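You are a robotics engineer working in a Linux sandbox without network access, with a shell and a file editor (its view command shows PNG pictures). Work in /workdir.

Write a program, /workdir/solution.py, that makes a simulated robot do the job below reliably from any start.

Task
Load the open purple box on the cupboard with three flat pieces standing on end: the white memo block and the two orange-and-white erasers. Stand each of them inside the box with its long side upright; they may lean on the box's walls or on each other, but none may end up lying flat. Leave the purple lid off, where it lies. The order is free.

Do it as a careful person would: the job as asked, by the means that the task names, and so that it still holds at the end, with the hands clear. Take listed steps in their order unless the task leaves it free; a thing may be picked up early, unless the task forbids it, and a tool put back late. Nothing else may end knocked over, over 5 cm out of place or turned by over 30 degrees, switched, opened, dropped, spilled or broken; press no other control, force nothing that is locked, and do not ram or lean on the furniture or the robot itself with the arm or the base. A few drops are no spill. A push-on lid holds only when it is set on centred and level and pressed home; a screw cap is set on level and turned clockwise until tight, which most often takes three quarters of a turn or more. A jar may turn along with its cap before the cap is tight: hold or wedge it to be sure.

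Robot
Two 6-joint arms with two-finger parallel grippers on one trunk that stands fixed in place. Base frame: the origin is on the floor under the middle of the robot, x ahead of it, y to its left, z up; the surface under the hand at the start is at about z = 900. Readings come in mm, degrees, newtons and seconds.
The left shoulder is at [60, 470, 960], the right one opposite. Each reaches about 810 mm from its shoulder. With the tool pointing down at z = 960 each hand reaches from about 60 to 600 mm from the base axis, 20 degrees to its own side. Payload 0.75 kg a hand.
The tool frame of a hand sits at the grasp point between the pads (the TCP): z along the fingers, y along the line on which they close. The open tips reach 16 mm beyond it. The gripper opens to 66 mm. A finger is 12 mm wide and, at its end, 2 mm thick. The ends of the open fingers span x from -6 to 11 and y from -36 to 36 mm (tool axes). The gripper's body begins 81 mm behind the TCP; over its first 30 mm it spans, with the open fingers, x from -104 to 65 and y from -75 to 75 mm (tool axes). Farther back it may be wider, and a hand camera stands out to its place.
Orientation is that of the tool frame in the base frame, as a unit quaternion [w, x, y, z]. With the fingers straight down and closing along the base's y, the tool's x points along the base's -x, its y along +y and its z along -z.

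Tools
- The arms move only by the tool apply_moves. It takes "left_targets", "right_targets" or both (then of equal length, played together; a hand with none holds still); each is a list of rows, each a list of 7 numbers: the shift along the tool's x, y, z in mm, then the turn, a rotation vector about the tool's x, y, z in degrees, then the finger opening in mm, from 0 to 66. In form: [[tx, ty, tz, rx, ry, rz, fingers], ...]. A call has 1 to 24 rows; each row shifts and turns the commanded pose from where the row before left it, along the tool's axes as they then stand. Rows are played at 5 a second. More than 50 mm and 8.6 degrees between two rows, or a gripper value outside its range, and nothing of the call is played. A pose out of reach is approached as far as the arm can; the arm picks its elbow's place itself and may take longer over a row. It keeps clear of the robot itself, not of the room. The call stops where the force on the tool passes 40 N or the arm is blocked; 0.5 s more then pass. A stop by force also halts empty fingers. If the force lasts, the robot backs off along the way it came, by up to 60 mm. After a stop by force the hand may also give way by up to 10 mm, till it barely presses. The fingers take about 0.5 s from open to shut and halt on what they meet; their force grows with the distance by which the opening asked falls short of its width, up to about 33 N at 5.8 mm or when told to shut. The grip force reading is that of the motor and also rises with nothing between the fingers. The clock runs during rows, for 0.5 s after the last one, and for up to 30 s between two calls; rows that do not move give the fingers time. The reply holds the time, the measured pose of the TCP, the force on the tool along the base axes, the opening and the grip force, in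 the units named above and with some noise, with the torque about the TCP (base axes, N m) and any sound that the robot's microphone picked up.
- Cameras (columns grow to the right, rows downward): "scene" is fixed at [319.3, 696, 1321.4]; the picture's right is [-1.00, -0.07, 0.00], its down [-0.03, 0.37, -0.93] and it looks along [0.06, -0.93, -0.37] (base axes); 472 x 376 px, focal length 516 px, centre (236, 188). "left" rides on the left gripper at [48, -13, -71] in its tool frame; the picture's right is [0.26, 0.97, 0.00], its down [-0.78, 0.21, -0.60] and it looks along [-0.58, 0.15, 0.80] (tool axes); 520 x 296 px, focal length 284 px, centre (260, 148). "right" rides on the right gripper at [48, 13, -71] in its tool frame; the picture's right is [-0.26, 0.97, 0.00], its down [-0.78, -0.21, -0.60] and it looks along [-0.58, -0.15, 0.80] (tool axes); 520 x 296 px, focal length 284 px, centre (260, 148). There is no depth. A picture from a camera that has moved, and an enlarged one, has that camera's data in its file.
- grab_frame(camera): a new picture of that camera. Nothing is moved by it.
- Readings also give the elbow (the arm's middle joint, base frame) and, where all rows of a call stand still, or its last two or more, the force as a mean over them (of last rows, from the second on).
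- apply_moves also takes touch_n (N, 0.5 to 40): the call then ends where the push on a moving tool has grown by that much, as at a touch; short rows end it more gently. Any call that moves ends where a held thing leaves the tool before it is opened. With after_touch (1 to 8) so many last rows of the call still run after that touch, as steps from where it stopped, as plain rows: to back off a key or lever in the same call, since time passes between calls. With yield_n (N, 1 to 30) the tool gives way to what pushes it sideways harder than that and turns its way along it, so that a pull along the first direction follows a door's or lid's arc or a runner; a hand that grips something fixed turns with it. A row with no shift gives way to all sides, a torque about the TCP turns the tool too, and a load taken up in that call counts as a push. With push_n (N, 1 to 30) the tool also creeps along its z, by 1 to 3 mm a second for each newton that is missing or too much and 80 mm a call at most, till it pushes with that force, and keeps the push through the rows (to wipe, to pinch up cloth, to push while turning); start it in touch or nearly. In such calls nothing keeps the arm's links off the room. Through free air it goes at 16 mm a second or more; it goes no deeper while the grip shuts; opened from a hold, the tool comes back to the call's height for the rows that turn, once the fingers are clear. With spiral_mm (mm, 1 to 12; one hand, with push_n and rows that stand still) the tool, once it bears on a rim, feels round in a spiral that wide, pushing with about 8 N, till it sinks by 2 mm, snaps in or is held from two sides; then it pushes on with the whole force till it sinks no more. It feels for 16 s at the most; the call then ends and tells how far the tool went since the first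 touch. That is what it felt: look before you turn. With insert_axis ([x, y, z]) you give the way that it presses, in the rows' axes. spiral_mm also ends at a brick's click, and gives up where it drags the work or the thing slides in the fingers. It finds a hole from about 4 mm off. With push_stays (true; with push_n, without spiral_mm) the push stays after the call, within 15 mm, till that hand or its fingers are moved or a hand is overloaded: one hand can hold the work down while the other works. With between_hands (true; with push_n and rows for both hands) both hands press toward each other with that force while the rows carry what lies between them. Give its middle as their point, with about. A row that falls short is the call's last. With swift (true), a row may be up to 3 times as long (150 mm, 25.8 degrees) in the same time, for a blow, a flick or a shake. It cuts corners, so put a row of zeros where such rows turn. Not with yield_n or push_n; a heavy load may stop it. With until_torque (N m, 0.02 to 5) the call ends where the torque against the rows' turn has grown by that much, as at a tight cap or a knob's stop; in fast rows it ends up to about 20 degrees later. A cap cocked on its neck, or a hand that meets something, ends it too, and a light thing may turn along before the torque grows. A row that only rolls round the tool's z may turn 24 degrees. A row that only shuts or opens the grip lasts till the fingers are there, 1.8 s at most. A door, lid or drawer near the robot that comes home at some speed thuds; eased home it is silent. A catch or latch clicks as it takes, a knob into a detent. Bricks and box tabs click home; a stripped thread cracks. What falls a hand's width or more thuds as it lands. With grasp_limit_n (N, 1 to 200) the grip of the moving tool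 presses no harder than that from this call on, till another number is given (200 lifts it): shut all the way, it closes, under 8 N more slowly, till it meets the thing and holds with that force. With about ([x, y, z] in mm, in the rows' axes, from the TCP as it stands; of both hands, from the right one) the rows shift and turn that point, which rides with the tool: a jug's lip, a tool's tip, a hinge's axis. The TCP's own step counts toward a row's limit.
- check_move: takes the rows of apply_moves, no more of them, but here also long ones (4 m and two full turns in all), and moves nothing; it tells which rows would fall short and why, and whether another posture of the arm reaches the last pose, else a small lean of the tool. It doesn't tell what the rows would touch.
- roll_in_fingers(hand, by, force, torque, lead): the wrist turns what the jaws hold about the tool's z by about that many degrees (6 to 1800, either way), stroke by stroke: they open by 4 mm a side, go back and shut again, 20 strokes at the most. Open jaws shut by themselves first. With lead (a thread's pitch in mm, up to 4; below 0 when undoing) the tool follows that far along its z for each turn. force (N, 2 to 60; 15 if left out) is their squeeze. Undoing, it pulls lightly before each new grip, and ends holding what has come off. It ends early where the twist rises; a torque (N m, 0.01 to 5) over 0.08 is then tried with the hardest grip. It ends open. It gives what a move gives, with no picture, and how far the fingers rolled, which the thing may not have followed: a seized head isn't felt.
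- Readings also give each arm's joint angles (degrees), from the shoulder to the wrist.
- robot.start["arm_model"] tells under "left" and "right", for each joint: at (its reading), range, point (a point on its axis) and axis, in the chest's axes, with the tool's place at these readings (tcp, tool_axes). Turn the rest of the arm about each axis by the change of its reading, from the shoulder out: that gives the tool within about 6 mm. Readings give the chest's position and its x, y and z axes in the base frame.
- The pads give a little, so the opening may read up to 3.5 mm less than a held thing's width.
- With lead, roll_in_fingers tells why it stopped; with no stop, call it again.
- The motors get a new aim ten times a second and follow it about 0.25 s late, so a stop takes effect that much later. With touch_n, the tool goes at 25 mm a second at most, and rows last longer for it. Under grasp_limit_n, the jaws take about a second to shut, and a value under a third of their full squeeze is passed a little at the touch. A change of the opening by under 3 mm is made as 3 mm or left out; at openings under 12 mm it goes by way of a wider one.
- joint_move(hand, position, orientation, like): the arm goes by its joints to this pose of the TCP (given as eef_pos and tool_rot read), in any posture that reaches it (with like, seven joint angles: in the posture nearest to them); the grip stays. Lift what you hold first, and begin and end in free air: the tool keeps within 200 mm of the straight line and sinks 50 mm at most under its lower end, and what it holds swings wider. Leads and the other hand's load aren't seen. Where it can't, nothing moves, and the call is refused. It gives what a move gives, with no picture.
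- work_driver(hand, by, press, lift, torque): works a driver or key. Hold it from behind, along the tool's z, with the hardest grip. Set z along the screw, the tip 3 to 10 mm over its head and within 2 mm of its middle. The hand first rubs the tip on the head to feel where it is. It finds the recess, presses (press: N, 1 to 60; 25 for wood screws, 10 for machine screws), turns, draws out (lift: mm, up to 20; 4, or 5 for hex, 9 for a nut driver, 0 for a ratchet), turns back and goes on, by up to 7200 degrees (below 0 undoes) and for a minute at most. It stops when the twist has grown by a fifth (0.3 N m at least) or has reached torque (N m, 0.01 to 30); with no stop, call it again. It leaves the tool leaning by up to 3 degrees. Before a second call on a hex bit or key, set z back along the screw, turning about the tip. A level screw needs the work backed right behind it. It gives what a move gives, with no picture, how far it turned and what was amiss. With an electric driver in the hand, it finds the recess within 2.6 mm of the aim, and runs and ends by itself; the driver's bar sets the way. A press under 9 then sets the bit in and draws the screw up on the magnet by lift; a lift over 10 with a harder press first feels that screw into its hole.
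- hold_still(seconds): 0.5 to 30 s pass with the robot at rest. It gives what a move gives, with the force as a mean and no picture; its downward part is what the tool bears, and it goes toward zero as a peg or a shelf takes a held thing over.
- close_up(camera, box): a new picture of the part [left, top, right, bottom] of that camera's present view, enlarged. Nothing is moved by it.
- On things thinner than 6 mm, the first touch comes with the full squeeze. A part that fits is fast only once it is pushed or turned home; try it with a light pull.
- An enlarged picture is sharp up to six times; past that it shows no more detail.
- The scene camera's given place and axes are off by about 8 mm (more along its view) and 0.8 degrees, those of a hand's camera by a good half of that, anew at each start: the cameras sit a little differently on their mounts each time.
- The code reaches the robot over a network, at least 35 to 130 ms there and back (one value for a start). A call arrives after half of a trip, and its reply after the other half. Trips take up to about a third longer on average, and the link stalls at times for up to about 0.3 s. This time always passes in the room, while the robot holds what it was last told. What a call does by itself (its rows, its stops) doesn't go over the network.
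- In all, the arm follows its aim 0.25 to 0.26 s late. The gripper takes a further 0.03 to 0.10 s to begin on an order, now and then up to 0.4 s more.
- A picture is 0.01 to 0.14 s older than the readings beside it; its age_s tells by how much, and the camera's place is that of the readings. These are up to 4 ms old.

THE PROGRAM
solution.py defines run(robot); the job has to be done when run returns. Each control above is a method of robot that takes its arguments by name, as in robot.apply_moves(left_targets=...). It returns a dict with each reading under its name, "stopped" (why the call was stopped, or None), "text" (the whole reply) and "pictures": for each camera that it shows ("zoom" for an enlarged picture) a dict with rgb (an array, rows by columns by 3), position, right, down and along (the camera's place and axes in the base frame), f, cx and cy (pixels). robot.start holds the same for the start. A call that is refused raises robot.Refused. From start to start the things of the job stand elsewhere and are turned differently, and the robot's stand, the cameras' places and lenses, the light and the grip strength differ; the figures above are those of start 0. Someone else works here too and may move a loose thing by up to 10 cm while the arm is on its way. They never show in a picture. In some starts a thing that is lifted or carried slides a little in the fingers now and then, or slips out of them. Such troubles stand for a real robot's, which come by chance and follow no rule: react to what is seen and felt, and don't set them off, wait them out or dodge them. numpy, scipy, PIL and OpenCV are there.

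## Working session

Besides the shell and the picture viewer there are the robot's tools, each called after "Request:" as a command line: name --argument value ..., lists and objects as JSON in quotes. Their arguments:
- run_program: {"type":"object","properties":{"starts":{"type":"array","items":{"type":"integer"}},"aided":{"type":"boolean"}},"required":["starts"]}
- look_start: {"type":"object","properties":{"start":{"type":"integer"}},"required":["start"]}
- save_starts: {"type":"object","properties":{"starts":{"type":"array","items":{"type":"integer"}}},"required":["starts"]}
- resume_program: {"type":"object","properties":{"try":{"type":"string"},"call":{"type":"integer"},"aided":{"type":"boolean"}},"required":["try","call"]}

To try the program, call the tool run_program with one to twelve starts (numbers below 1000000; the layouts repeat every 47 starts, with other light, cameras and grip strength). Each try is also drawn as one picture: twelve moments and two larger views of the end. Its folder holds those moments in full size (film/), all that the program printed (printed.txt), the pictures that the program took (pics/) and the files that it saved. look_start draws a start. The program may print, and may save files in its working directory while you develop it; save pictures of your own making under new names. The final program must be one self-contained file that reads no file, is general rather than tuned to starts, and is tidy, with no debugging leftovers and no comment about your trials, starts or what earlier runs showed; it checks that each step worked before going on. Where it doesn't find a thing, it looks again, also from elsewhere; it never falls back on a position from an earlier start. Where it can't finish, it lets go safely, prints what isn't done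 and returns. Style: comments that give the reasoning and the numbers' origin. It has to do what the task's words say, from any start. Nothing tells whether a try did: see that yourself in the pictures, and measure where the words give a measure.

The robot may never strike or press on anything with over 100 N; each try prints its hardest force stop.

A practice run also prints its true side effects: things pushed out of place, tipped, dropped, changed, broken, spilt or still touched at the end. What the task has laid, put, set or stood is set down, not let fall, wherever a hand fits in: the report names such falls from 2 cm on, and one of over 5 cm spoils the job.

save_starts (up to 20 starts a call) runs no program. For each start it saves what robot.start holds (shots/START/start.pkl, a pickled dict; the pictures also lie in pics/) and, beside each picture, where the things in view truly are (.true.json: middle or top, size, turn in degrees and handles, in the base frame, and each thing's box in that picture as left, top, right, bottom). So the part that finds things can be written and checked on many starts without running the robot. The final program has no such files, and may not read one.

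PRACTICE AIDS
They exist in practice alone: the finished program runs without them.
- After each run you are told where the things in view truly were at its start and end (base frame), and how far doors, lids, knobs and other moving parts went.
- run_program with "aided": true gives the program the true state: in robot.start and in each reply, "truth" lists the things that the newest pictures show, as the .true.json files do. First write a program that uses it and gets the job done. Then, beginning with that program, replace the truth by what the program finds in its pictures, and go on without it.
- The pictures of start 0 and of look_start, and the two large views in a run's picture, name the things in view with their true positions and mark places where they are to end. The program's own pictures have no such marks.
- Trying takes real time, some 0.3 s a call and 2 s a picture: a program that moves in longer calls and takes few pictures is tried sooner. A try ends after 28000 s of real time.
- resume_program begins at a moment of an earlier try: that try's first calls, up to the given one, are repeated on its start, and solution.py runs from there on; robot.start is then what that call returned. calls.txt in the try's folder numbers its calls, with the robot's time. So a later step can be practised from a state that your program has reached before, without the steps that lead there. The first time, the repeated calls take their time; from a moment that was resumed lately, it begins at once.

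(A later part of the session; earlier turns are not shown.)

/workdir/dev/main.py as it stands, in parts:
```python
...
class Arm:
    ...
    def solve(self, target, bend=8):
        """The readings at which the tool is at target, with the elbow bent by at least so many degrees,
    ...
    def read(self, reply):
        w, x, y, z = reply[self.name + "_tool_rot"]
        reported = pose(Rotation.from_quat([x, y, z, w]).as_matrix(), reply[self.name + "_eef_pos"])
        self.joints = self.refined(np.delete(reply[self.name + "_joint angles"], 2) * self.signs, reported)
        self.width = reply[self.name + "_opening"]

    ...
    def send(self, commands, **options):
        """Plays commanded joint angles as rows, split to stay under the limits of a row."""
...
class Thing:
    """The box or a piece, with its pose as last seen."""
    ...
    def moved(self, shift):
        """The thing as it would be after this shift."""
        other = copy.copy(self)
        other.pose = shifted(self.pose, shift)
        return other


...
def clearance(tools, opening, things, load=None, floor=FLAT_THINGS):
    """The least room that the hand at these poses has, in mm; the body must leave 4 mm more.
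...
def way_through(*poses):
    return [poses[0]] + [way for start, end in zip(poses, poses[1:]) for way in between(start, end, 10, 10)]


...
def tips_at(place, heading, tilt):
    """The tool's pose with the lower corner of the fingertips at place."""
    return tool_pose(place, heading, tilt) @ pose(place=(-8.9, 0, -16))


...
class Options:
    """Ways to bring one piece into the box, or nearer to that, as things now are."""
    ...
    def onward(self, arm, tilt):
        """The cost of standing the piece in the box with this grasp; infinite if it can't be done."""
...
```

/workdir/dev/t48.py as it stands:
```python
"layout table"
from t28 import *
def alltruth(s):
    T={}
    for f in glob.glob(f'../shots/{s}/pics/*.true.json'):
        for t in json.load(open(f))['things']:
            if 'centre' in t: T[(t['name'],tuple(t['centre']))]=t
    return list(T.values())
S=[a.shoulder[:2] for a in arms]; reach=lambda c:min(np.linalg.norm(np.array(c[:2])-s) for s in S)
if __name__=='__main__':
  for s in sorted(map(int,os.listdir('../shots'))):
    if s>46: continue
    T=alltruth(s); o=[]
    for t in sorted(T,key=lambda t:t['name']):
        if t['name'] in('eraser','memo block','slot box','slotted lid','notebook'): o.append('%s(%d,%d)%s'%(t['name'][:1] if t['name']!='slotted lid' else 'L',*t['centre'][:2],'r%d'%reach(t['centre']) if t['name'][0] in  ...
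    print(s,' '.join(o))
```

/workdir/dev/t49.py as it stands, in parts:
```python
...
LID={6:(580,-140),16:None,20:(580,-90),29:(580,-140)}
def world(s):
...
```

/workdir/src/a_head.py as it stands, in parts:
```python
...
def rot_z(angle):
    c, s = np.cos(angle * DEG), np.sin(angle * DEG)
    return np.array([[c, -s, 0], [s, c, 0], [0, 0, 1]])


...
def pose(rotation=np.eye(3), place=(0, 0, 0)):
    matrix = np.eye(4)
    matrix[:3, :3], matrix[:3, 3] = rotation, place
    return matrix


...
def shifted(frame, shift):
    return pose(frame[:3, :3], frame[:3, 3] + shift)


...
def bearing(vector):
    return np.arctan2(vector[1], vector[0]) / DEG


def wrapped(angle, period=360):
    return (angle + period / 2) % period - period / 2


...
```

View /workdir/runs/065_start978/film.png

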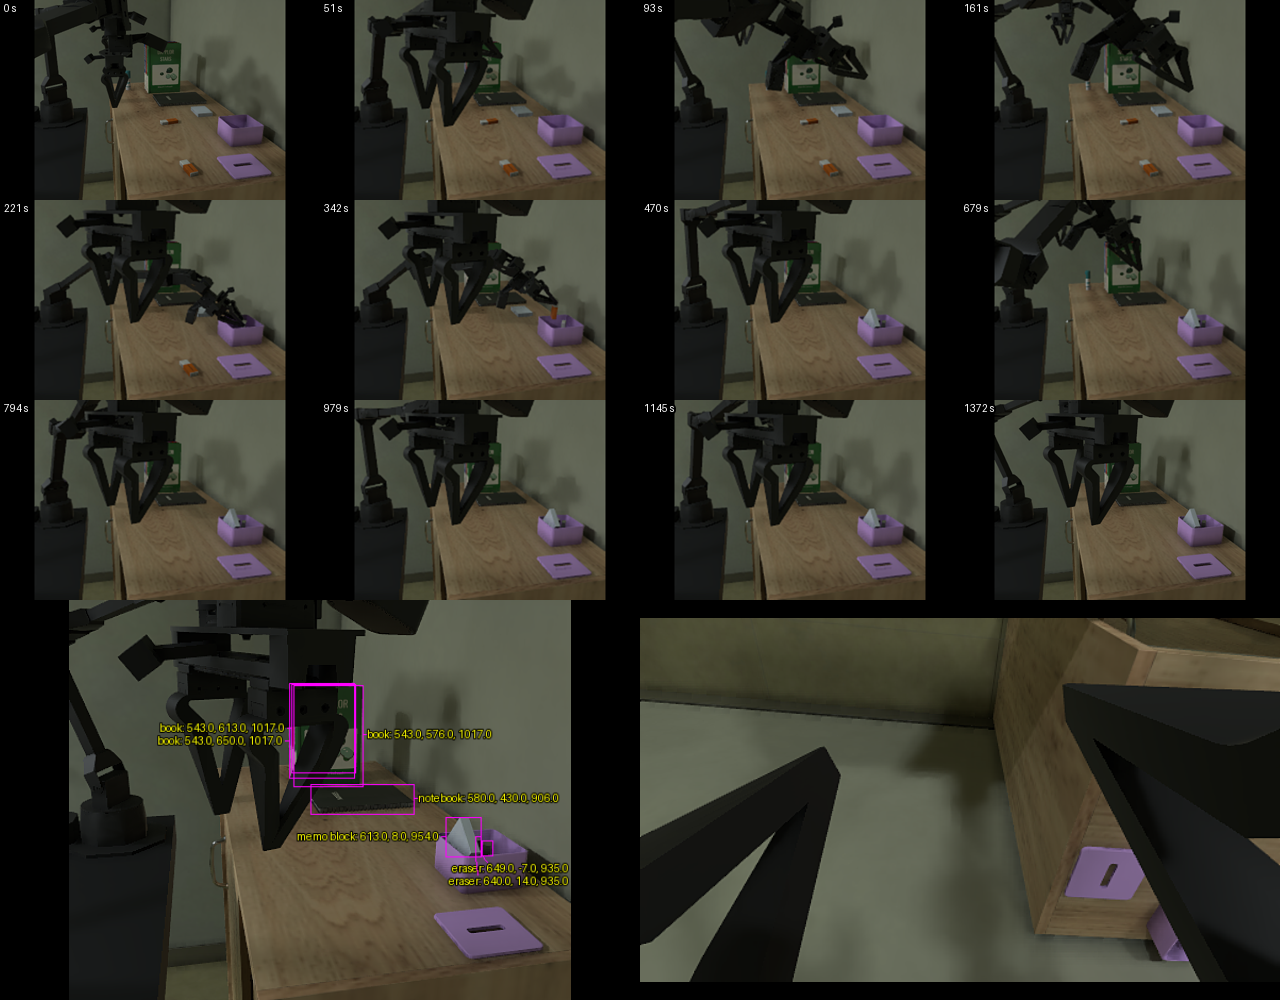

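```bash
cd /workdir && awk -F'[][ ]' '$2>=373 && $2<=423' runs/065_start978/log.txt | cut -c1-260; sed -n 1,200p dev/wrap.py
```

```text
[373 405] PICK memo block left -1 25.0 cost 9.2
[375 410]   jump right [ 270.  -380.1 1164.1] q [ 23. -21.  91.   1. 110.  -0.] dq [-0.2  0.1  0.1  0.1  0.1  0.2]
[377 412]   jump left [612.  316.  999.9] q [ -7.  47.  31. -24.  97.  77.] dq [ 0.2 -0.3 -0.7  0.   0.6 -0.2]
[378 414]   grip left 66.0 65.9 0.1
[380 414]  seen#123 left memo block 0.96/0.95 spot 1 dc 2.4 [618.6 252.3 907.2] yaw 90.4 tilt 0.1 d [-3.1  0.5  0.1]
[381 416]   move left [618.3 287.3 940.2] err [-0.2 -0.7  6.5  0.  -0.5 -0.5] q [-10.  49.  38. -23.  88.  78.] F [-2.7, 0.9, 4.2]
[382 417]   move left [615.4 287.8 945.2] err [ 0.9  0.3  7.8 -0.  -0.8 -0.1] q [-10.  47.  40. -23.  87.  78.] F [38.5, -7.3, 4.3]
[383 419]   move left [618.3 287.3 940.2] err [ 3.8  1.2  2.2 -0.1 -0.5 -0.1] q [-10.  50.  37. -24.  88.  78.] F [-36.0, 5.5, -7.1]
[384 420]   move left [615.4 287.8 945.2] err [-0.6  0.5  0.9 -0.   0.1 -0. ] q [-10.  48.  40. -24.  87.  78.] F [39.3, -6.8, 3.6]
[385 421]   move left [618.3 287.3 940.2] err [-0.4  0.1  1.7 -0.  -0.  -0.3] q [-10.  49.  39. -24.  87.  78.] F [-27.3, 5.9, -3.4]
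[385 421]   settle left [-0.4  0.1  1.7 -0.  -0.  -0.3]
[387 421]  seen#125 left memo block 0.92/1.00 spot 1 dc 0.9 [618.5 252.3 906.9] yaw 90.4 tilt 0.1 d [-0.1 -0.  -0.3]
[388 423]   move left [618.3 284.  919.6] err [-0.6 -0.2  1.4  0.   0.3  0.1] q [-11.  49.  42. -24.  84.  79.] F [2.3, 0.2, 5.6]
[388 423]   settle left [-0.6 -0.2  1.4  0.   0.3  0.1]
[390 423]  seen#127 left memo block 0.84/0.92 spot 1 dc 0.5 [618.7 252.1 907. ] yaw 90.2 tilt 0.2 d [ 0.3 -0.2  0.1]
[391 425]   grip left 0 57.0 25.5
[393 425]  hold#129 True 0.85/0.82 [ 0.2  0.2  0.6 -0.1 -0.1  0.1] at [618.5 252.  906.4] yaw 90.5 tilt 0.2 w 57.0 m[619,254,907] t0; e[649,-7,935] t90; e[641,14,935] t90;
[394 427]   move left [618.6 287.2 939.8] err [-3.6  1.9 -3.6  0.1  1.  -0.5] q [-10.  49.  39. -24.  88.  78.] F [-33.8, 4.6, -6.3]
[394 427] hoist [[619.0, 287.0, 960.0], [579.0, 287.0, 960.0], [579.0, 287.0, 1040.0]] 0.0s
[395 428]   move left [618.6 287.2 959.8] err [-0.6  0.7  0.   0.   0.1  0.1] q [-10.  50.  34. -24.  91.  76.] F [-34.0, 6.6, -8.1]
[396 430]   move left [578.6 287.2 959.8] err [-0.4 -0.8 -2.9  0.3  0.4  0.4] q [-11.  37.  58. -24.  81.  79.] F [30.3, -4.9, 3.4]
[397 432]   move left [ 578.6  287.2 1039.8] err [-0.8  1.2 -0.5  0.1 -0.1 -0.1] q [-11.  38.  40. -24.  96.  73.] F [-32.4, 5.1, -13.0]
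[399 432]  hold#131 True 0.93/0.82 [ 0.1 -0.1 -0.2 -0.2  0.2 -0.2] at [ 578.   257.1 1025.7] yaw 90.4 tilt 0.3 w 57.0 m[578,259,1026] t0; e[649,-7,935] t90; e[641,14,935] t90;
[401 436]   move left [ 530.7  297.2 1120. ] err [ 2.   1.9  2.9  0.2 -0.5  0.2] q [-11.  30.  38. -24. 105.  69.] F [-2.0, 0.4, -10.5]
[402 441]   swing left [ 504.    70.1 1118.8] q [-57.  25.  64.  58.  61. 106.] dq [ 0.3 -0.2  0.1 -0.7  0.3  0. ]
[403 442]   move left [ 503.5   67.1 1064.1] err [ 0.5 -0.9  0.9 -0.4  0.3  0.3] q [-57.  26.  72.  64.  56.  96.] F [1.4, -3.7, 6.5]
[405 442]  hold#134 True 0.99/0.82 [-0.1  0.2  0.3 -0.1 -0.2 -0.1] at [ 516.5   66.  1033. ] yaw 13.4 tilt 87.6 w 57.0 m[517,68,1033] t88; e[649,-7,935] t90; e[641,14,935] t90;
[407 442]  seen#136 left box 0.98/0.53 spot 0 dc 1.3 [648.2  11.8 929.5] yaw 90.1 tilt 0.2 d [-1.2  1.1  0.6]
[408 444]   swing left [ 530.1   23.  1060.3] q [-57.  39.  51.  59.  61. 105.] dq [-0.1  0.   0.3 -0.7  0.2 -0.1]
[409 446]   move left [ 595.4   23.7 1044.9] err [-1.2 -0.8  0.1  0.2  0.2 -0.2] q [-52.  53.  29.  54.  61. 116.] F [-20.7, 28.5, -6.6]
[411 446]  hold#138 True 0.91/0.81 [-2.3 -0.2  1.2  0.1  0.1  0.1] at [ 606.9   23.2 1010.4] yaw -9.7 tilt 87.9 w 57.0 m[607,24,1010] t88; e[649,-7,935] t90; e[641,14,935] t90;
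[413 446]  seen#140 left box 0.98/0.46 spot 0 dc 0.8 [649.   11.5 929. ] yaw 90.2 tilt 0.1 d [ 0.8 -0.3 -0.5]
[414 448]   move left [ 596.2   23.3 1047. ] err [ 0.8 -0.5 -0.1  0.1  0.  -0.1] q [-51.  54.  26.  53.  62. 118.] F [-13.0, 17.3, -2.9]
[414 448]   settle left [ 0.8 -0.5 -0.1  0.1  0.  -0.1]
[415 449] STOP time_s: 449.0
[415 449]   text stops so far: 9, the hardest at 40 N | stopped in row 5 (left hand): the force on the tool passed its limit at 40 N (the readings are from after the stop); the commanded pose is now the measured one
[415 449] TROUBLE in send the left arm stopped in row 5 (left hand): the force on the tool passed its limit at 40 N (the readings are from after the stop); the commanded pose is now the measured one
[416 450]   text stops so far: 9, the hardest at 40 N
[422 456] STOP time_s: 456.2
[422 456]   text stops so far: 9, the hardest at 40 N | stopped in row 2 (left hand): the held thing left the tool; the commanded pose is now the measured one
[422 456] TROUBLE in send the left arm stopped in row 2 (left hand): the held thing left the tool; the commanded pose is now the measured one
[422 456] RECOVER m[613,8,954] t90; e[649,-7,935] t90; e[640,14,935] t90;
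"dev wrapper: runs main with logging"
import sys,pickle,time,traceback,numpy as np
sys.path.insert(0,'/workdir/dev')
import main as m, dbg, cv2
LOG=open('log.txt','w'); state={'t':0,'truth':None,'n':0,'calls':0}; PICS=[]; FITS=[]; SENDS=[]
def log(*a): print('[%d %.0f]'%(state['calls'],state['t']),*a,file=LOG,flush=True)
r1=lambda v:np.round(v,1)
def P(M): return '%s yaw %.1f tilt %.1f'%(r1(M[:3,3]),m.bearing(M[:,0]),np.degrees(np.arccos(np.clip(M[2,2],-1,1))))
class Proxy:
    def __init__(s,r):
        s.r=r; s.start=r.start; s.Refused=r.Refused
        if r.start['time_s']>1:
            base=pickle.load(open('/workdir/shots/46/start.pkl','rb')); st=r.hold_still(seconds=1)
            s.start={**base,**st,'pictures':{n:r.grab_frame(camera=n)['pictures'][n] for n in('left','right')}}
    def __getattr__(s,n):
        f=getattr(s.r,n)
        def g(**k):
            x=f(**k); state['calls']+=1; state['t']=x.get('time_s',state['t']); state['reply']=x
            if x.get('truth'): state['truth']=x['truth']
            if x.get('stopped'): log('STOP',x['text'][:600])
            if n in('apply_moves','joint_move'):
                ex=[l for l in x['text'].split('\n') if l and 'joints allow' not in l and not l.startswith(('left_','right_','time_s','chest'))]
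                if ex and ex!=state.get('ex'): log('  text',' | '.join(ex)[:300]); state['ex']=ex
            for p in (x.get('pictures') or {}).values(): state['shot']=p
            return x
        return g
def hook(obj,name,after=None,before=None):
    f=getattr(obj,name)
    def g(*a,**k):
        if before: before(*a,**k)
        t=time.process_time()
        try: r=f(*a,**k)
        except m.Trouble as e:
            if not getattr(e,'told',0): log('TROUBLE in',name,e); e.told=1
            raise
        state['dt']=time.process_time()-t
        if after: after(r,*a,**k)
        return r
    setattr(obj,name,g)
def tr():
    T=state['truth']; T=T.get('things',T) if isinstance(T,dict) else T
    return ' '.join('%s%s t%s;'%(t['name'][:1],str([int(v) for v in t['centre']]).replace(' ',''),t.get('tilt')) for t in T or [] if t['name'] in('eraser','memo block') and 'centre' in t)
def onpic(p,arm,*a,**k):
    p.id=len(PICS); p.call=state['calls']
    for q in PICS[-6:-4]:
        if 'pic' in q: q['hidden']=q.pop('pic').hidden>.5
    PICS.append(dict(shot=state['shot'],arm=arm.name,cast=p.cast,joints=p.joints,camera=p.camera,mount=arm.mount,width=arm.width,truth=state['truth'],call=state['calls'],pic=p))
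def onfit(f,p,kind,guess,spread,slack):
    FITS.append(dict(id=p.id,kind=kind.name,guess=guess,spread=spread,slack=slack,fit=f and tuple(f)))
def install():
    hook(m.Arm,'picture',onpic); hook(m,'fit_thing',onfit)
    hook(m.Arm,'settle',lambda r,a,t,*x,**k: log('  settle' if r else 'SETTLE FAILED',a.name,r1(m.difference(a.tool(),t))))
    hook(m.Arm,'move',lambda r,a,t,*x,**k: log('  move',a.name,r1(t[:3,3]),'err',r1(m.difference(a.tool(),t)),'q',np.round(a.joints),'F',state['reply'][a.name+'_ft_force']))
    hook(m.Arm,'swing',lambda r,a,q: log('  swing',a.name,r1(a.tool()[:3,3]),'q',np.round(a.joints),'dq',r1(a.joints-q)))
    hook(m.Arm,'jump',lambda r,a,q: log('  jump',a.name,r1(a.tool()[:3,3]),'q',np.round(a.joints),'dq',r1(a.joints-q)))
    hook(m.Arm,'grip',lambda r,a,o,**k: log('  grip',a.name,o,a.width,state['reply'][a.name+'_finger_force']))
    def b(s,a,p,t,f): state['c0']=s.cost; state['p0']=t.pose
    hook(m.Survey,'add',lambda r,s,a,p,t,f: log(' seen#%d'%p.id,a.name,t.kind.name,'%.2f/%.2f'%(f.match,f.shown),'spot',t.spot,'dc %.1f'%(s.cost-state['c0']),P(t.pose),'d',r1(m.difference(t.pose,state['p0'])[:3])),b)
    hook(m.Job,'look',lambda r,j,a,t,**k: r or log('LOOK FAILED #%d'%(len(PICS)-1),t.kind.name))
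    hook(m.Job,'calibrate',lambda r,j,a: log('calibrated' if a.calibrated else 'NOT CALIBRATED',a.name,r1(a.errors)))
    hook(m.Job,'find_mount',lambda r,j,a: log('mount',a.name,r1(m.difference(a.mount,a.reported_mount))))
    hook(m.Job,'pick',None,lambda j,p,pl,*x: log('PICK',p.kind.name,pl.arm.name,pl.end,pl.tilt,'cost %.1f'%pl.cost))
    def sb(a,c,**k): state['s0']=(a.joints.copy(),a.command.copy())
    hook(m.Arm,'send',lambda r,a,c,**k: SENDS.append((state['calls'],a.name,*state['s0'],np.array(c),a.joints.copy(),a.lag_errors.copy())),sb)
    import extra; extra.install(m,hook,log,state,PICS,FITS,tr,P)
def run(robot,fn=None):
    install()
    robot=Proxy(robot)
    try: (fn or m.run)(robot)
    except Exception: log(traceback.format_exc()); traceback.print_exc(limit=-2,file=sys.stdout)
    for p in PICS:
        if 'pic' in p: p['hidden']=p.pop('pic').hidden>.5
    pickle.dump(dict(pics=PICS,fits=FITS,sends=SENDS,start=dict(robot.start)),open('log.pkl','wb'))
    print('done t',state['t'],'calls',state['calls'])
```

```bash
cd /workdir && cat dev/t49.py; ls shots | sort -n | tr '\n' ' '; cat dev/extra.py
```

```text
"how often does a moved piece end where nothing can be done with it?"
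from t48 import *
import cv2,pickle
LID={6:(580,-140),16:None,20:(580,-90),29:(580,-140)}
def world(s):
    T=alltruth(s); g=lambda n:[t for t in T if t['name']==n]
    yaw=-45 if s==46 else 0
    lid=g('slotted lid')[0]['centre'][:2] if g('slotted lid') else LID[s]
    F=pose(rot_z(yaw),(*lid,0))      # cupboard frame at the lid
    c=Chart.__new__(Chart); xs,ys=np.meshgrid(np.arange(250,900,3),np.arange(-400,450,3)); P=carry(inverse(F),np.dstack([xs,ys,0*xs]))
    c.top=((P[...,0]>-285)&(P[...,0]<165)&(P[...,1]>-65)).astype(np.uint8); c.bare=c.top.copy()
    c.bare[(abs(P[...,0])<52)&(abs(P[...,1])<52)]=0; c.bare[(abs(P[...,0])<110)&(abs(P[...,1]-570)<80)]=0
    c.wall=Wall(F[:3,0],F[:3,0]@F[:3,3]+165)
    things=layout(s)
    if not any(t.kind is BOX for t in things): things.append(Thing(BOX,lying(BOX,592,92,149)))
    return c,things
def stamp(c,things):
    d=copy.copy(c); d.bare=c.bare.copy()
    for t in things: fill_hull(d.bare,(carry(t.pose,cuboid(t.kind.size+8))[:,:2]-AREA[0])/3,0)
    return d
def samples(n=40):
    g=np.random.default_rng(1)
    for s in sorted(map(int,os.listdir('../shots'))):
        if s>46: continue
        c,things=world(s)
        for i,p in enumerate(things):
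            if p.kind is BOX: continue
            others=[t for t in things if t is not p]; d=stamp(c,others); ok=[]
            for _ in range(2000):
                v=rot_z(g.uniform(0,360))[:,0]*g.uniform(50,100); q=shifted(p.pose,v)@pose(rot_z(g.uniform(-15,15)))
                if d.is_bare(carry(q,cuboid(p.kind.size+16))): ok.append(q)
                if len(ok)==n: break
            for q in ok: yield s,p.kind,q,others,d,1/len(ok)
if __name__=='__main__':
    k,nk=int(sys.argv[1]),int(sys.argv[2]); res=[]
    for i,(s,kind,q,others,d,w) in enumerate(samples()):
        r=reach(q[:3,3])
        if r<(705 if kind is MEMO else 680) or i%nk!=k: continue
        for a in arms: a.wall=d.wall
        p=Thing(kind,q); box=[t for t in others if t.kind is BOX][0]; o=Options(arms,p,box,others)
        how='pick' if any_picks(arms,kind,q,others) else 'draw' if o.draw(d) else 'slide' if any_picks(arms,kind,q,[]) and o.slide(stamp(d,[p])) else 'NONE'
        res.append((i,s,kind.name,r,how,w)); 
        sh=min(S,key=lambda x:np.linalg.norm(q[:2,3]-x)); print(i,s,kind.name[:4],how,np.round(q[:2,3]),'yaw %.0f r %.0f phi %.0f'%(bearing(q[:,0]),r,abs(wrapped(bearing(q[:,0])-bearing(q[:2,3]-sh),180))),flush=True)
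    pickle.dump(res,open(f'/tmp/mc{k}.pkl','wb'))
0 1 3 4 6 7 8 9 10 11 12 13 15 16 17 18 19 20 21 22 23 24 25 26 27 28 29 30 32 33 34 36 37 39 40 41 42 43 44 45 46 import numpy as np
def install(m,hook,log,state,PICS,FITS,tr,P):
    r1=lambda v:np.round(v,1)
    def chb(j): state['h0']=j.load.hold
    def ch(ok,j):
        a,p,h=j.load[:3]; d=m.difference(h,state['h0']); f=FITS[-1]['fit']
        big=np.abs(m.carry(h,p.kind.hull)-m.carry(state['h0'],p.kind.hull)).max()>2.5
        log(('' if big or not ok else ' ')+'hold#%d'%(len(PICS)-1),ok,f and '%.2f/%.2f'%f[2:4],r1(d),'at',P(a.tool()@h),'w',a.width,tr())
    hook(m.Job,'check_hold',ch,chb)
    hook(m.Job,'seen_standing',lambda r,j,a,p: log((' ' if r else '')+'standing#%d'%(len(PICS)-1),r,p.kind.name[:4],FITS[-1]['fit'] and '%.2f/%.2f'%FITS[-1]['fit'][2:4],r1(p.pose[:3,3]),'lean %.0f'%np.degrees(np.arccos(abs(p.pose[2,0])))))
    hook(m.Job,'put',lambda r,j: log('PUT done',tr()))
    hook(m.Job,'let_go',None,lambda j,o: log('let go',P(j.load.arm.tool()@j.load.hold),'q',np.round(j.load.arm.joints[[2,4]])))
    hook(m.Job,'lay',None,lambda j,pl: log('LAY',r1(pl.grasp[:3,3])))
    hook(m.Job,'draw',lambda r,j,p,pl: log('drawn',P(p.pose)),lambda j,p,pl: log('DRAW',P(p.pose),'->',r1(pl.place[:2,3]),'open %.0f'%pl.opening))
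    hook(m.Job,'recover',None,lambda j: log('RECOVER',tr()))
    import cv2
    hook(m.Job,'make_chart',lambda r,j: cv2.imwrite('chart%d.png'%state['calls'],j.chart.bare*255))

    hook(m.Job,'lower',lambda r,j,s,d: log('lowered' if r else 'BLOCKED',r1(m.difference(j.load.arm.tool(),d))))
    hook(m.Job,'inspect',lambda r,j,p: log('inspected, unseen',[x.kind.name for x in r]))
    hook(m.Job,'find_box',None,lambda j,a: log('FIND BOX'))
    hook(m.Picture,'lacks',lambda r,p,c,x: log('lacks#%d'%(len(PICS)-1),r))
    hook(m.Arm,'inch',lambda r,a,p: log('inched',a.name,r1(m.difference(a.tool(),a.tool(p[-1])))))
    hook(m.Job,'hoist',lambda r,j,p: log('hoist',[np.round(t[:3,3]).tolist() for t in r],'%.1fs'%state['dt']))
    mode=open('/workdir/dev/mode.txt').read().split()
    if 'press' in mode:
        t0=m.touches; m.touches=lambda a,p:[t for t in t0(a,p) if not t.hooked]
    if 'boxmove' in mode:
        g=np.random.default_rng(); v0=m.Job.aim_into_box; seen=set()
        def aim(j):
            if id(j.load.piece) not in seen:
                seen.add(id(j.load.piece))
                for i in range(50):
                    d=m.rot_z(g.uniform(0,360))[:,0]*g.uniform(50,100); c=j.box.pose[:3,3]
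                    ch=m.pose(place=c+d)@m.pose(m.rot_z(g.uniform(-20,20)))@m.pose(place=-c)
                    if d[0]<25: break
                for t in [j.box]+j.standing(): t.pose=ch@t.pose
                j.survey.spots=j.survey.spots+[np.r_[j.box.pose[:2,3],m.bearing(j.box.pose[:,0])]]; j.box.spot=None
                j.survey.spots=j.survey.spots[:-1]
                log('FAKE BOX',P(j.box.pose))
            return v0(j)
        m.Job.aim_into_box=aim
    hook(m.Job,'seen_fallen',lambda r,j,a,p: log('fallen#%d'%(len(PICS)-1),r,FITS[-1]['fit'] and '%.2f/%.2f'%FITS[-1]['fit'][2:4],P(p.pose)))
    if 'topple' in mode:
        # lets an eraser go leaning backwards, to practise fetching it out again
        l0=m.Job.let_go; count=[0]; which=int(mode[mode.index('topple')+1])
        def lg(j,o):
            a,p,h,_=j.load; T=a.tool()@h
            if p.kind.name=='eraser' and abs(T[2,0])>.9:
                count[0]+=1
                if count[0]==which:
                    f=m.rot_z(m.bearing(a.tool()[:,2])); foot=T[:3,3]-(0,0,31)
                    R=m.pose(place=foot+(0,0,1.5)-3*f[:,0])@m.pose(f@m.rot_y(-15)@f.T)@m.pose(place=-foot)
                    t=a.tool(); a.move(m.shifted(t,(0,0,4)),3); a.move(R@t,3); log('TOPPLING')
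                    l0(j,o); a.rest(); p.pose=T; a.move(m.shifted(t,(0,0,3)),3); return
            l0(j,o)
        m.Job.let_go=lg
    hook(m.Job,'slide_box',lambda r,j,p: log('slid',P(j.box.pose),r1(j.slid)),lambda j,p: log('SLIDE',P(j.box.pose),'->',r1(p.shift[:2]),'head %.0f tilt %.0f cost %.1f'%(m.bearing(p.start[:,2]),np.degrees(np.arccos(-p.start[2,2])),p.cost)))
    hook(m.Job,'make_way',lambda r,j,w: log(' make_way',r,'%.0fs'%state['dt']))
```

Request:
save_starts --starts '[942,945,954,971,978,1069]'

```text
shots/942: start.pkl, pics/000_scene.true.json, pics/000_right.true.json, pics/000_left.true.json
shots/945: start.pkl, pics/000_scene.true.json, pics/000_right.true.json, pics/000_left.true.json
shots/954: start.pkl, pics/000_scene.true.json, pics/000_right.true.json, pics/000_left.true.json
shots/971: start.pkl, pics/000_scene.true.json, pics/000_right.true.json, pics/000_left.true.json
shots/978: start.pkl, pics/000_scene.true.json, pics/000_right.true.json, pics/000_left.true.json
shots/1069: start.pkl, pics/000_scene.true.json, pics/000_right.true.json, pics/000_left.true.json
```

```bash
cd /workdir && for p in 942:2 945:5 954:14 971:31 978:38 1069:35; do mv shots/${p%:*} shots/${p#*:}; done; cat dev/t48.py; cat dev/mode.txt; grep -n "def alltruth" -A14 dev/*.py | head -40;  grep -n "def layout" -A14 dev/*.py | head -40
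```

```text
"layout table"
from t28 import *
def alltruth(s):
    T={}
    for f in glob.glob(f'../shots/{s}/pics/*.true.json'):
        for t in json.load(open(f))['things']:
            if 'centre' in t: T[(t['name'],tuple(t['centre']))]=t
    return list(T.values())
S=[a.shoulder[:2] for a in arms]; reach=lambda c:min(np.linalg.norm(np.array(c[:2])-s) for s in S)
if __name__=='__main__':
  for s in sorted(map(int,os.listdir('../shots'))):
    if s>46: continue
    T=alltruth(s); o=[]
    for t in sorted(T,key=lambda t:t['name']):
        if t['name'] in('eraser','memo block','slot box','slotted lid','notebook'): o.append('%s(%d,%d)%s'%(t['name'][:1] if t['name']!='slotted lid' else 'L',*t['centre'][:2],'r%d'%reach(t['centre']) if t['name'][0] in 'em' or t['name']=='slot box' else 'y%d'%t['yaw']))
    print(s,' '.join(o))

dev/t48.py:3:def alltruth(s):
dev/t48.py-4-    T={}
dev/t48.py-5-    for f in glob.glob(f'../shots/{s}/pics/*.true.json'):
dev/t48.py-6-        for t in json.load(open(f))['things']:
dev/t48.py-7-            if 'centre' in t: T[(t['name'],tuple(t['centre']))]=t
dev/t48.py-8-    return list(T.values())
dev/t48.py-9-S=[a.shoulder[:2] for a in arms]; reach=lambda c:min(np.linalg.norm(np.array(c[:2])-s) for s in S)
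dev/t48.py-10-if __name__=='__main__':
dev/t48.py-11-  for s in sorted(map(int,os.listdir('../shots'))):
dev/t48.py-12-    if s>46: continue
dev/t48.py-13-    T=alltruth(s); o=[]
dev/t48.py-14-    for t in sorted(T,key=lambda t:t['name']):
dev/t48.py-15-        if t['name'] in('eraser','memo block','slot box','slotted lid','notebook'): o.append('%s(%d,%d)%s'%(t['name'][:1] if t['name']!='slotted lid' else 'L',*t['centre'][:2],'r%d'%reach(t['centre']) if t['name'][0] in 'em' or t['name']=='slot box' else 'y%d'%t['yaw']))
dev/t48.py-16-    print(s,' '.join(o))
dev/t28.py:4:def layout(s):
dev/t28.py-5-    T={}
dev/t28.py-6-    for f in glob.glob(f'../shots/{s}/pics/*.true.json'):
dev/t28.py-7-        for t in json.load(open(f))['things']:
dev/t28.py-8-            if 'centre' in t: T[(t['name'],tuple(t['centre']))]=t
dev/t28.py-9-    out=[]
dev/t28.py-10-    for (n,c),t in T.items():
dev/t28.py-11-        k={'memo block':MEMO,'eraser':ERASER,'slot box':BOX}.get(n)
dev/t28.py-12-        if k: out.append(Thing(k,lying(k,c[0],c[1],t['yaw']+(90 if k is MEMO else 0))))
dev/t28.py-13-    return out
dev/t28.py-14-def bare():
dev/t28.py-15-    c=Chart.__new__(Chart); xs,ys=np.meshgrid(*(np.arange(a,b,3) for a,b in AREA.T))
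dev/t28.py-16-    c.top=np.ones(xs.shape,np.uint8); c.bare=c.top.copy(); return c
dev/t28.py-17-if __name__=='__main__':
dev/t28.py-18-  for s in sorted(map(int,os.listdir('../shots'))):
--
dev/t5.py:10:def layout(s):
dev/t5.py-11-    T=json.load(open(f'../shots/{s}/pics/000_scene.true.json'))['things']; out=[]; x0,y0=580,None
dev/t5.py-12-    for t in T:
dev/t5.py-13-        if t['name']=='slotted lid': x0,y0=t['centre'][:2]
dev/t5.py-14-        if t['name']=='notebook' and y0 is None: y0=t['centre'][1]-570
dev/t5.py-15-        k,O=truth(t)
dev/t5.py-16-        if k: out.append(m.Thing(k,m.lying(k,*O[:2,3],m.bearing(O[:,0]))))
dev/t5.py-17-    return out,x0,y0
dev/t5.py-18-SH=sorted(int(x) for x in os.listdir('../shots'))
dev/t5.py-19-def rand(seed):
dev/t5.py-20-    g=np.random.default_rng(seed); T,x0,y0=layout(SH[seed%len(SH)]); c=chart(x0,y0)
dev/t5.py-21-    while 1:
dev/t5.py-22-        N=[m.Thing(t.kind,m.lying(t.kind,*(t.pose[:2,3]+g.uniform(-1,1,2)*(25 if t.kind is m.BOX else 50)),g.uniform(0,360))) for t in T]
dev/t5.py-23-        if all(c.is_bare(m.carry(t.pose,m.cuboid(t.kind.size+10))) for t in N) and all(m.distance_to(m.carry(a.pose,m.edge_points(m.cuboid(a.kind.size),4)),b).min()>15 and np.linalg.norm((a.pose-b.pose)[:2,3])>(60 if m.BOX.name in(a.kind.name,b.kind.name) else 30) for a in N for b in N if a is not b): return N,x0,y0
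dev/t5.py-24-def sim(name,T,x0,y0):
```

```bash
cd /workdir/dev && cat > t60.py <<'E'
"how stretched is the placing in each layout"
from t49 import *
LID.update({2:(580,-190),5:(580,-190),14:(580,-290),31:(580,-140),38:(580,-140),35:(580,-240)})
def fill(box,show=False):
    "stand e,e,m ideally; return costs and elbows"
    st=[];out=[]
    for kind in (ERASER,ERASER,MEMO):
        o=Options(arms,Thing(kind,None),box,[box]+st)
        c,a,t=min(((o.onward(a,t),a,t) for a in arms for t in TILTS[TILTS>=20]),key=lambda e:e[0])
        if c==np.inf: out.append((c,0,0)); continue
        p=o.put(a,t); th=Thing(kind,p.stand.place); th.standing=True; st.append(th)
        out.append((c,t,min(a.solve(w,3)[2] for w in way_through(p.entry,p.down,p.off))))
    return out
fmt=lambda o:' '.join('c%4.1f t%.0f q%.0f |'%x for x in o)
if __name__=='__main__':
  for s in range(int(sys.argv[1]),47,2):
    c,things=world(s); box=[t for t in things if t.kind is BOX][0]
    for a in arms: a.wall=c.wall
    r=reach(box.pose[:3,3])
    if r<680: continue
    sh=min(S,key=lambda x:np.linalg.norm(box.pose[:2,3]-x)); v=np.r_[sh-box.pose[:2,3],0]/r
    print(s,'r%.0f skew %3.0f'%(r,wrapped(bearing(box.pose[:,0])-bearing(v),90)),fmt(fill(box)),'  nearer:',fmt(fill(box.moved(35*v))),flush=True)
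E
(python3 t60.py 0 > /tmp/a0 & python3 t60.py 1 > /tmp/a1; wait); cat /tmp/a0 /tmp/a1 | sort -k2
```

```text
21 r681 skew  14 c 0.4 t32 q51 | c 1.0 t32 q58 | c-0.0 t32 q65 |   nearer: c 0.2 t42 q50 | c 0.5 t38 q63 | c-1.1 t32 q72 |
31 r685 skew  35 c 0.9 t32 q36 | c 1.2 t32 q44 | c 0.1 t32 q47 |   nearer: c 0.3 t32 q50 | c 0.9 t40 q32 | c-1.1 t32 q58 |
8 r689 skew  -4 c 0.5 t32 q51 | c 1.3 t32 q59 | c-0.1 t32 q65 |   nearer: c 0.3 t32 q66 | c 1.2 t35 q69 | c-0.1 t32 q77 |
16 r689 skew -16 c 0.6 t32 q49 | c 1.0 t32 q56 | c-0.0 t32 q61 |   nearer: c 0.3 t32 q65 | c 1.0 t32 q70 | c-0.0 t32 q74 |
15 r690 skew  23 c 0.7 t32 q44 | c 1.3 t35 q48 | c-0.1 t32 q56 |   nearer: c 0.3 t32 q58 | c 1.2 t35 q36 | c 0.2 t35 q63 |
3 r691 skew  37 c 1.3 t35 q41 | c 1.5 t35 q33 | c-0.7 t25 q40 |   nearer: c 0.3 t32 q44 | c 0.8 t38 q37 | c-1.1 t32 q53 |
45 r693 skew -20 c 0.6 t32 q46 | c 0.7 t32 q44 | c 0.4 t32 q51 |   nearer: c 0.3 t32 q62 | c 1.0 t32 q68 | c-1.8 t32 q42 |
23 r693 skew -39 c 1.4 t35 q38 | c 1.7 t32 q37 | c 2.3 t32 q42 |   nearer: c 0.3 t32 q49 | c 0.8 t38 q38 | c-1.1 t32 q50 |
1 r704 skew   2 c 1.0 t32 q42 | c 1.2 t32 q50 | c 0.4 t32 q60 |   nearer: c 0.4 t32 q61 | c 1.1 t32 q67 | c 0.2 t32 q72 |
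24 r709 skew  41 c 2.2 t32 q39 | c 2.3 t32 q39 | c 1.8 t32 q56 |   nearer: c 0.8 t32 q35 | c 1.2 t38 q36 | c 0.3 t30 q29 |
14 r714 skew  -5 c 1.2 t32 q34 | c 1.4 t32 q46 | c 0.1 t32 q54 |   nearer: c 0.5 t32 q56 | c 1.2 t35 q59 | c-0.1 t32 q68 |
17 r714 skew  19 c 1.9 t32 q36 | c 1.7 t32 q41 | c 0.4 t32 q48 |   nearer: c 0.3 t32 q48 | c 1.2 t35 q52 | c-0.1 t32 q63 |
2 r719 skew -36 c 2.6 t32 q35 | c 2.9 t32 q42 | c 1.0 t32 q38 |   nearer: c 1.0 t32 q36 | c 1.2 t32 q44 | c 0.1 t32 q46 |
25 r720 skew  37 c 2.8 t32 q36 | c 3.3 t32 q36 | c 1.7 t32 q52 |   nearer: c 1.2 t35 q40 | c 1.1 t35 q38 | c 0.2 t32 q44 |
27 r724 skew   9 c 2.2 t32 q27 | c 1.7 t32 q38 | c 0.4 t30 q51 |   nearer: c 0.5 t32 q49 | c 1.3 t32 q56 | c-0.1 t32 q64 |
44 r725 skew  30 c 3.1 t35 q39 | c 5.3 t35 q45 | c 2.3 t32 q41 |   nearer: c 0.8 t32 q38 | c 1.3 t32 q46 | c 0.0 t32 q50 |
43 r729 skew -10 c 2.6 t32 q43 | c 3.1 t35 q41 | c 1.5 t32 q56 |   nearer: c 0.5 t32 q47 | c 1.3 t35 q52 | c-0.1 t32 q61 |
37 r730 skew  31 c 3.5 t32 q40 | c 3.8 t32 q24 | c 1.4 t30 q43 |   nearer: c 1.3 t32 q38 | c 1.5 t35 q43 | c 0.1 t32 q45 |
40 r736 skew  -1 c 3.2 t32 q41 | c 3.3 t32 q40 | c 1.5 t30 q53 |   nearer: c 1.0 t32 q44 | c 1.2 t32 q51 | c 0.4 t32 q59 |
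4 r741 skew  -5 c 3.5 t32 q38 | c 4.3 t32 q41 | c 1.4 t30 q51 |   nearer: c 0.7 t32 q41 | c 1.3 t32 q50 | c-0.1 t32 q57 |
18 r743 skew  28 c 5.2 t32 q29 | c 5.9 t32 q35 | c 2.4 t30 q44 |   nearer: c 1.5 t32 q40 | c 1.3 t32 q39 | c 0.4 t32 q43 |
30 r743 skew -19 c 4.7 t32 q34 | c 5.5 t32 q39 | c 2.2 t30 q49 |   nearer: c 1.2 t32 q34 | c 1.2 t32 q45 | c 0.2 t32 q50 |
38 r746 skew  38 c 6.7 t32 q27 | c 7.5 t32 q35 | c 2.7 t30 q40 |   nearer: c 2.1 t32 q40 | c 2.5 t32 q40 | c 1.7 t32 q59 |
```

```bash
cd /workdir/dev && cat > t61.py <<'E'
from t60 import *
for s in (38,18,30,44,4,40,37):
    c,things=world(s); box=[t for t in things if t.kind is BOX][0]
    for a in arms: a.wall=c.wall
    res=[]
    for arm,side,wall,tilt,along,depth in itertools.product(arms,range(4),(-1,1),(30,35,40,45,50,55,60),(-30,-20,-10,0,10,20),(15,10)):
        heading=bearing(box.pose[:,0])+90*side
        rim=box.pose[:3,3]+rot_z(heading)@(along,wall*(BOX.size[1-side%2]-BOX_WALL)/2,BOX.size[2]/2)
        start=tips_at(rim-(0,0,depth),heading,tilt)
        way=[shifted(start,(0,0,50)),start]; way2=[shifted(start,(0,0,27)),start]
        J=[arm.solve(t,10) for t in way2]
        if any(j is None for j in J): continue
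        room=clearance(way_through(*way),ASTRIDE,things)
        if room>5: res.append((min(j[2] for j in J),arm.name,round(wrapped(heading)),wall,tilt,along,depth,round(room,1),arm.solve(way[0],10) is not None))
    res.sort(reverse=True)
    print(s); [print('  ',r) for r in [r for r in res if r[6]==15][:4]+[r for r in res if r[6]==10][:3]]
E
python3 t61.py
```

```text
38
   (np.float64(25.983569631454912), 'left', 0, 1, 55, 0, 15, np.float64(6.3), False)
   (np.float64(36.66644133315776), 'left', 0, 1, 60, 0, 10, np.float64(6.2), True)
   (np.float64(32.80035026524206), 'left', 0, 1, 55, -10, 10, np.float64(6.1), True)
   (np.float64(29.805811804910235), 'left', 0, 1, 60, 10, 10, np.float64(6.0), True)
18
   (np.float64(40.22668407859368), 'right', 61, 1, 55, 0, 15, np.float64(5.6), True)
   (np.float64(33.07753674799858), 'right', 61, 1, 55, 10, 15, np.float64(6.2), True)
   (np.float64(26.865442071065303), 'right', 61, 1, 50, 0, 15, np.float64(9.5), False)
   (np.float64(21.87415122174818), 'right', 61, 1, 55, 20, 15, np.float64(6.2), False)
   (np.float64(47.85309940661557), 'right', 61, 1, 60, 0, 10, np.float64(5.6), True)
   (np.float64(45.124234136039576), 'right', 61, 1, 55, -10, 10, np.float64(5.8), True)
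   (np.float64(42.47760824086535), 'right', 61, 1, 60, 10, 10, np.float64(6.4), True)
30
   (np.float64(43.45983337652322), 'left', -55, -1, 55, 0, 15, np.float64(5.6), True)
   (np.float64(36.51890739776357), 'left', -55, -1, 55, 10, 15, np.float64(6.2), True)
   (np.float64(31.183511163265223), 'left', -55, -1, 50, 0, 15, np.float64(9.5), True)
   (np.float64(26.7574611236507), 'left', -55, -1, 55, 20, 15, np.float64(6.2), False)
   (np.float64(50.987604314493296), 'left', -55, -1, 60, 0, 10, np.float64(5.6), True)
   (np.float64(48.421802964517326), 'left', -55, -1, 55, -10, 10, np.float64(5.8), True)
   (np.float64(45.556934073229485), 'left', -55, -1, 60, 10, 10, np.float64(6.4), True)
44
   (np.float64(50.07956460526805), 'right', 62, 1, 55, 0, 15, np.float64(6.3), True)
   (np.float64(46.86520401970904), 'right', 62, 1, 50, -10, 15, np.float64(5.2), True)
   (np.float64(45.21033908439807), 'right', 62, 1, 55, 10, 15, np.float64(5.9), True)
   (np.float64(41.529070331966665), 'right', 62, 1, 50, 0, 15, np.float64(10.2), True)
   (np.float64(55.989986697111135), 'right', 62, 1, 60, 0, 10, np.float64(6.2), True)
   (np.float64(53.72697192286853), 'right', 62, 1, 55, -10, 10, np.float64(6.1), True)
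   (np.float64(51.82550519353009), 'right', 62, 1, 60, 10, 10, np.float64(6.0), True)
4
   (np.float64(42.45542858611955), 'left', -44, -1, 55, 0, 15, np.float64(6.3), True)
   (np.float64(38.16347876323499), 'left', -44, -1, 50, -10, 15, np.float64(5.2), True)
   (np.float64(35.21036016763432), 'right', 46, 1, 55, 0, 15, np.float64(5.6), True)
   (np.float64(34.69330426959749), 'left', -44, -1, 55, 10, 15, np.float64(5.9), True)
   (np.float64(50.53928268591119), 'left', -44, -1, 60, 0, 10, np.float64(6.2), True)
   (np.float64(47.91774295662532), 'left', -44, -1, 55, -10, 10, np.float64(6.1), True)
   (np.float64(45.001551619760136), 'right', 46, 1, 60, 0, 10, np.float64(5.6), True)
40
   (np.float64(42.87116674471639), 'right', 34, -1, 55, 0, 15, np.float64(5.6), True)
   (np.float64(41.34291803272305), 'right', 34, 1, 55, 0, 15, np.float64(5.6), True)
   (np.float64(35.253536640441325), 'right', 34, -1, 55, 10, 15, np.float64(6.2), True)
   (np.float64(33.24802695499909), 'right', 34, 1, 55, 10, 15, np.float64(6.2), True)
   (np.float64(50.86547221255091), 'right', 34, -1, 60, 0, 10, np.float64(5.6), True)
   (np.float64(49.619540075289024), 'right', 34, 1, 60, 0, 10, np.float64(5.6), True)
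   (np.float64(48.26455210334552), 'right', 34, -1, 55, -10, 10, np.float64(5.8), True)
37
   (np.float64(46.457234482431915), 'right', 68, 1, 55, 0, 15, np.float64(6.3), True)
   (np.float64(42.94438282874708), 'right', 68, 1, 50, -10, 15, np.float64(5.2), True)
   (np.float64(41.1595085464119), 'right', 68, 1, 55, 10, 15, np.float64(5.9), True)
   (np.float64(36.98305037262236), 'right', 68, 1, 50, 0, 15, np.float64(10.2), True)
   (np.float64(52.738769359235334), 'right', 68, 1, 60, 0, 10, np.float64(6.2), True)
   (np.float64(50.32942471317776), 'right', 68, 1, 55, -10, 10, np.float64(6.1), True)
   (np.float64(48.34276946381567), 'right', 68, 1, 60, 10, 10, np.float64(6.0), True)
```

```bash
cd /workdir && python3 - <<'E'
import glob,re,collections
R=collections.defaultdict(list)
for f in sorted(glob.glob('runs/0[3-6]*/log.txt')):
    m=re.match(r'runs/(\d+)_start(\d+)',f)
    if not m: continue
    t=open(f).read()
    if 'PUT done' not in t: continue
    qs=re.findall(r'let go .* tilt (?:8|9)\d.\d q \[ ?(\d+)',t)
    R[int(m[2])%47].append('%s:%d stops %d blk %d q%s'%(m[1],int(m[2]),t.count('TROUBLE in send')-t.count('TROUBLE in send the left arm stopped in row 0')-len(re.findall('TROUBLE in send.*left the tool',t)),t.count('BLOCKED'),'/'.join(qs)))
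for k in (38,18,30,44,4,40,37,43,27,25,24):
    print(k); [print('   ',x) for x in R[k]]
E
head -5 runs/062_start970/calls.txt
```

```text
38
    065:1072 stops 12 blk 0 q34/27/48
    065:1213 stops 37 blk 1 q27/32/51
    065:978 stops 9 blk 0 q28/32
18
    031:159 stops 1 blk 0 q29/45/39
    043:253 stops 2 blk 0 q30/37
    044:300 stops 0 blk 0 q26/34/40
    051:347 stops 1 blk 0 q39/41/41
    055:629 stops 1 blk 0 q41/47/40
30
44
    051:44 stops 0 blk 0 q43/42/46
4
    030:145 stops 0 blk 0 q39/40/48
    033:192 stops 0 blk 0 q43/44/52
    042:239 stops 0 blk 0 q40/29/45
    044:286 stops 0 blk 0 q40/39/47
    051:333 stops 0 blk 0 q45/43/47
40
37
43
27
    031:168 stops 0 blk 0 q48/47/55
    040:168 stops 0 blk 4 q48
    043:262 stops 0 blk 0 q35/50/60
25
    031:166 stops 0 blk 0 q40/46/44
    043:260 stops 0 blk 1 q44/36/46
    044:307 stops 0 blk 0 q39/45/54
    051:354 stops 0 blk 0 q44/45/46
    055:636 stops 0 blk 0 q43/45/60
24
    031:165 stops 1 blk 0 q42/37
    033:118 stops 0 blk 0 q40/31/48
    033:165 stops 0 blk 0 q24/46/45
    033:71 stops 0 blk 0 q37/28/44
    040:165 stops 0 blk 0 q
    041:165 stops 0 blk 0 q64/41/23/119/48
    043:259 stops 0 blk 0 q45/33/46
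    051:353 stops 0 blk 0 q39/38/44
1 1.4 s apply_moves
2 2.9 s apply_moves
3 4.3 s joint_move
4 5.1 s apply_moves
5 7.0 s joint_move
```

```bash
cd /workdir && python3 - <<'E'
import glob,re,collections,numpy as np
R=collections.defaultdict(list)
for f in sorted(glob.glob('runs/0[3-6]*/log.txt')):
    m=re.match(r'runs/(\d+)_start(\d+)',f)
    if not m: continue
    t=open(f).read()
    o=[]
    for arm in('left','right'):
        v=[]
        for q,F in re.findall(r'move %s .* q \[(.*?)\] F \[(.*?)\]'%arm,t):
            q=np.array(q.split(),float); F=np.array(F.split(','),float)
            if q[2]<75: v.append(np.hypot(*F[:2])*np.sin(np.radians(q[2]-11.2)/2))
        if len(v)>10: o.append('%s%.1f'%(arm[0],np.percentile(v,90)))
    if o: R[int(m[2])%47].append('%d:'%int(m[2])+''.join(o))
for k in sorted(R): print(k,' '.join(R[k][-8:]))
E
```

```text
0 141:l8.9r10.4 188:l8.1r10.5 141:l8.1r10.9 141:r10.9 141:l9.6r10.3 235:l9.0r10.5 282:l7.6r10.1 329:l9.3r11.1
3 144:l10.7r10.2 238:l11.3r8.8 332:l10.5r9.6
4 145:l10.5 192:l9.5 239:l9.8 286:l9.2 333:l10.3
6 147:l10.8 194:l10.4 147:l10.2 147:l9.9 147:l9.8 241:l9.6 288:l9.3 335:l10.2
7 148:l11.0 242:l10.0 289:l10.3
8 149:l9.7 149:l10.6 243:l9.4 290:l9.7
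9 150:l9.4 244:l9.5 291:l10.2r10.1
10 151:r10.1 151:r11.1 151:l9.3r9.9 245:l9.2r9.6 292:l6.5r9.5 339:l9.4r9.4
11 152:l11.0r8.3 293:l9.0r9.0
12 153:l10.0 247:l10.6 294:l11.5
13 154:l9.0r10.8 248:l9.6r10.5
15 156:l11.1 250:l10.9
16 251:r10.7 345:r9.9
17 158:l10.4r10.9 158:r10.2 158:r9.2 158:l9.6r8.9 252:l10.7r8.6
18 159:l8.6r10.0 159:r7.7 253:l10.7r11.4 300:l9.8r10.7 347:l10.2r9.7 629:l10.3r9.3
19 160:l9.9 254:l9.4
20 161:l9.0 255:l11.6 349:l8.4 631:l8.9
21 162:l10.8 162:l9.8 256:l9.9
22 163:l10.7r10.1 257:l10.7r11.1 351:l11.2r11.2
23 258:l8.1r8.3 352:l6.9r7.5
24 71:l10.2r9.7 118:r10.1 165:r10.1 71:r10.2 165:r10.5 165:l9.6r10.4 259:l8.9r8.6 353:l9.5r9.6
25 166:r9.3 260:r9.3 307:r8.6 354:r9.2 636:l9.5r8.6
26 167:l11.1r9.7 261:l10.9r8.4
27 168:l10.9 168:l10.5r9.1 262:l10.3r8.4
29 29:l11.1 640:l11.5
32 361:l10.7 361:l10.7 408:l11.1
36 365:l10.9r10.1
38 1072:l9.1 1213:l10.8 978:l9.5
44 44:l7.8r10.9
46 845:r10.4 845:l7.0r11.0 516:r10.3 751:r10.3 798:r9.8 845:r10.4 892:l8.4r9.8 939:r10.9
```

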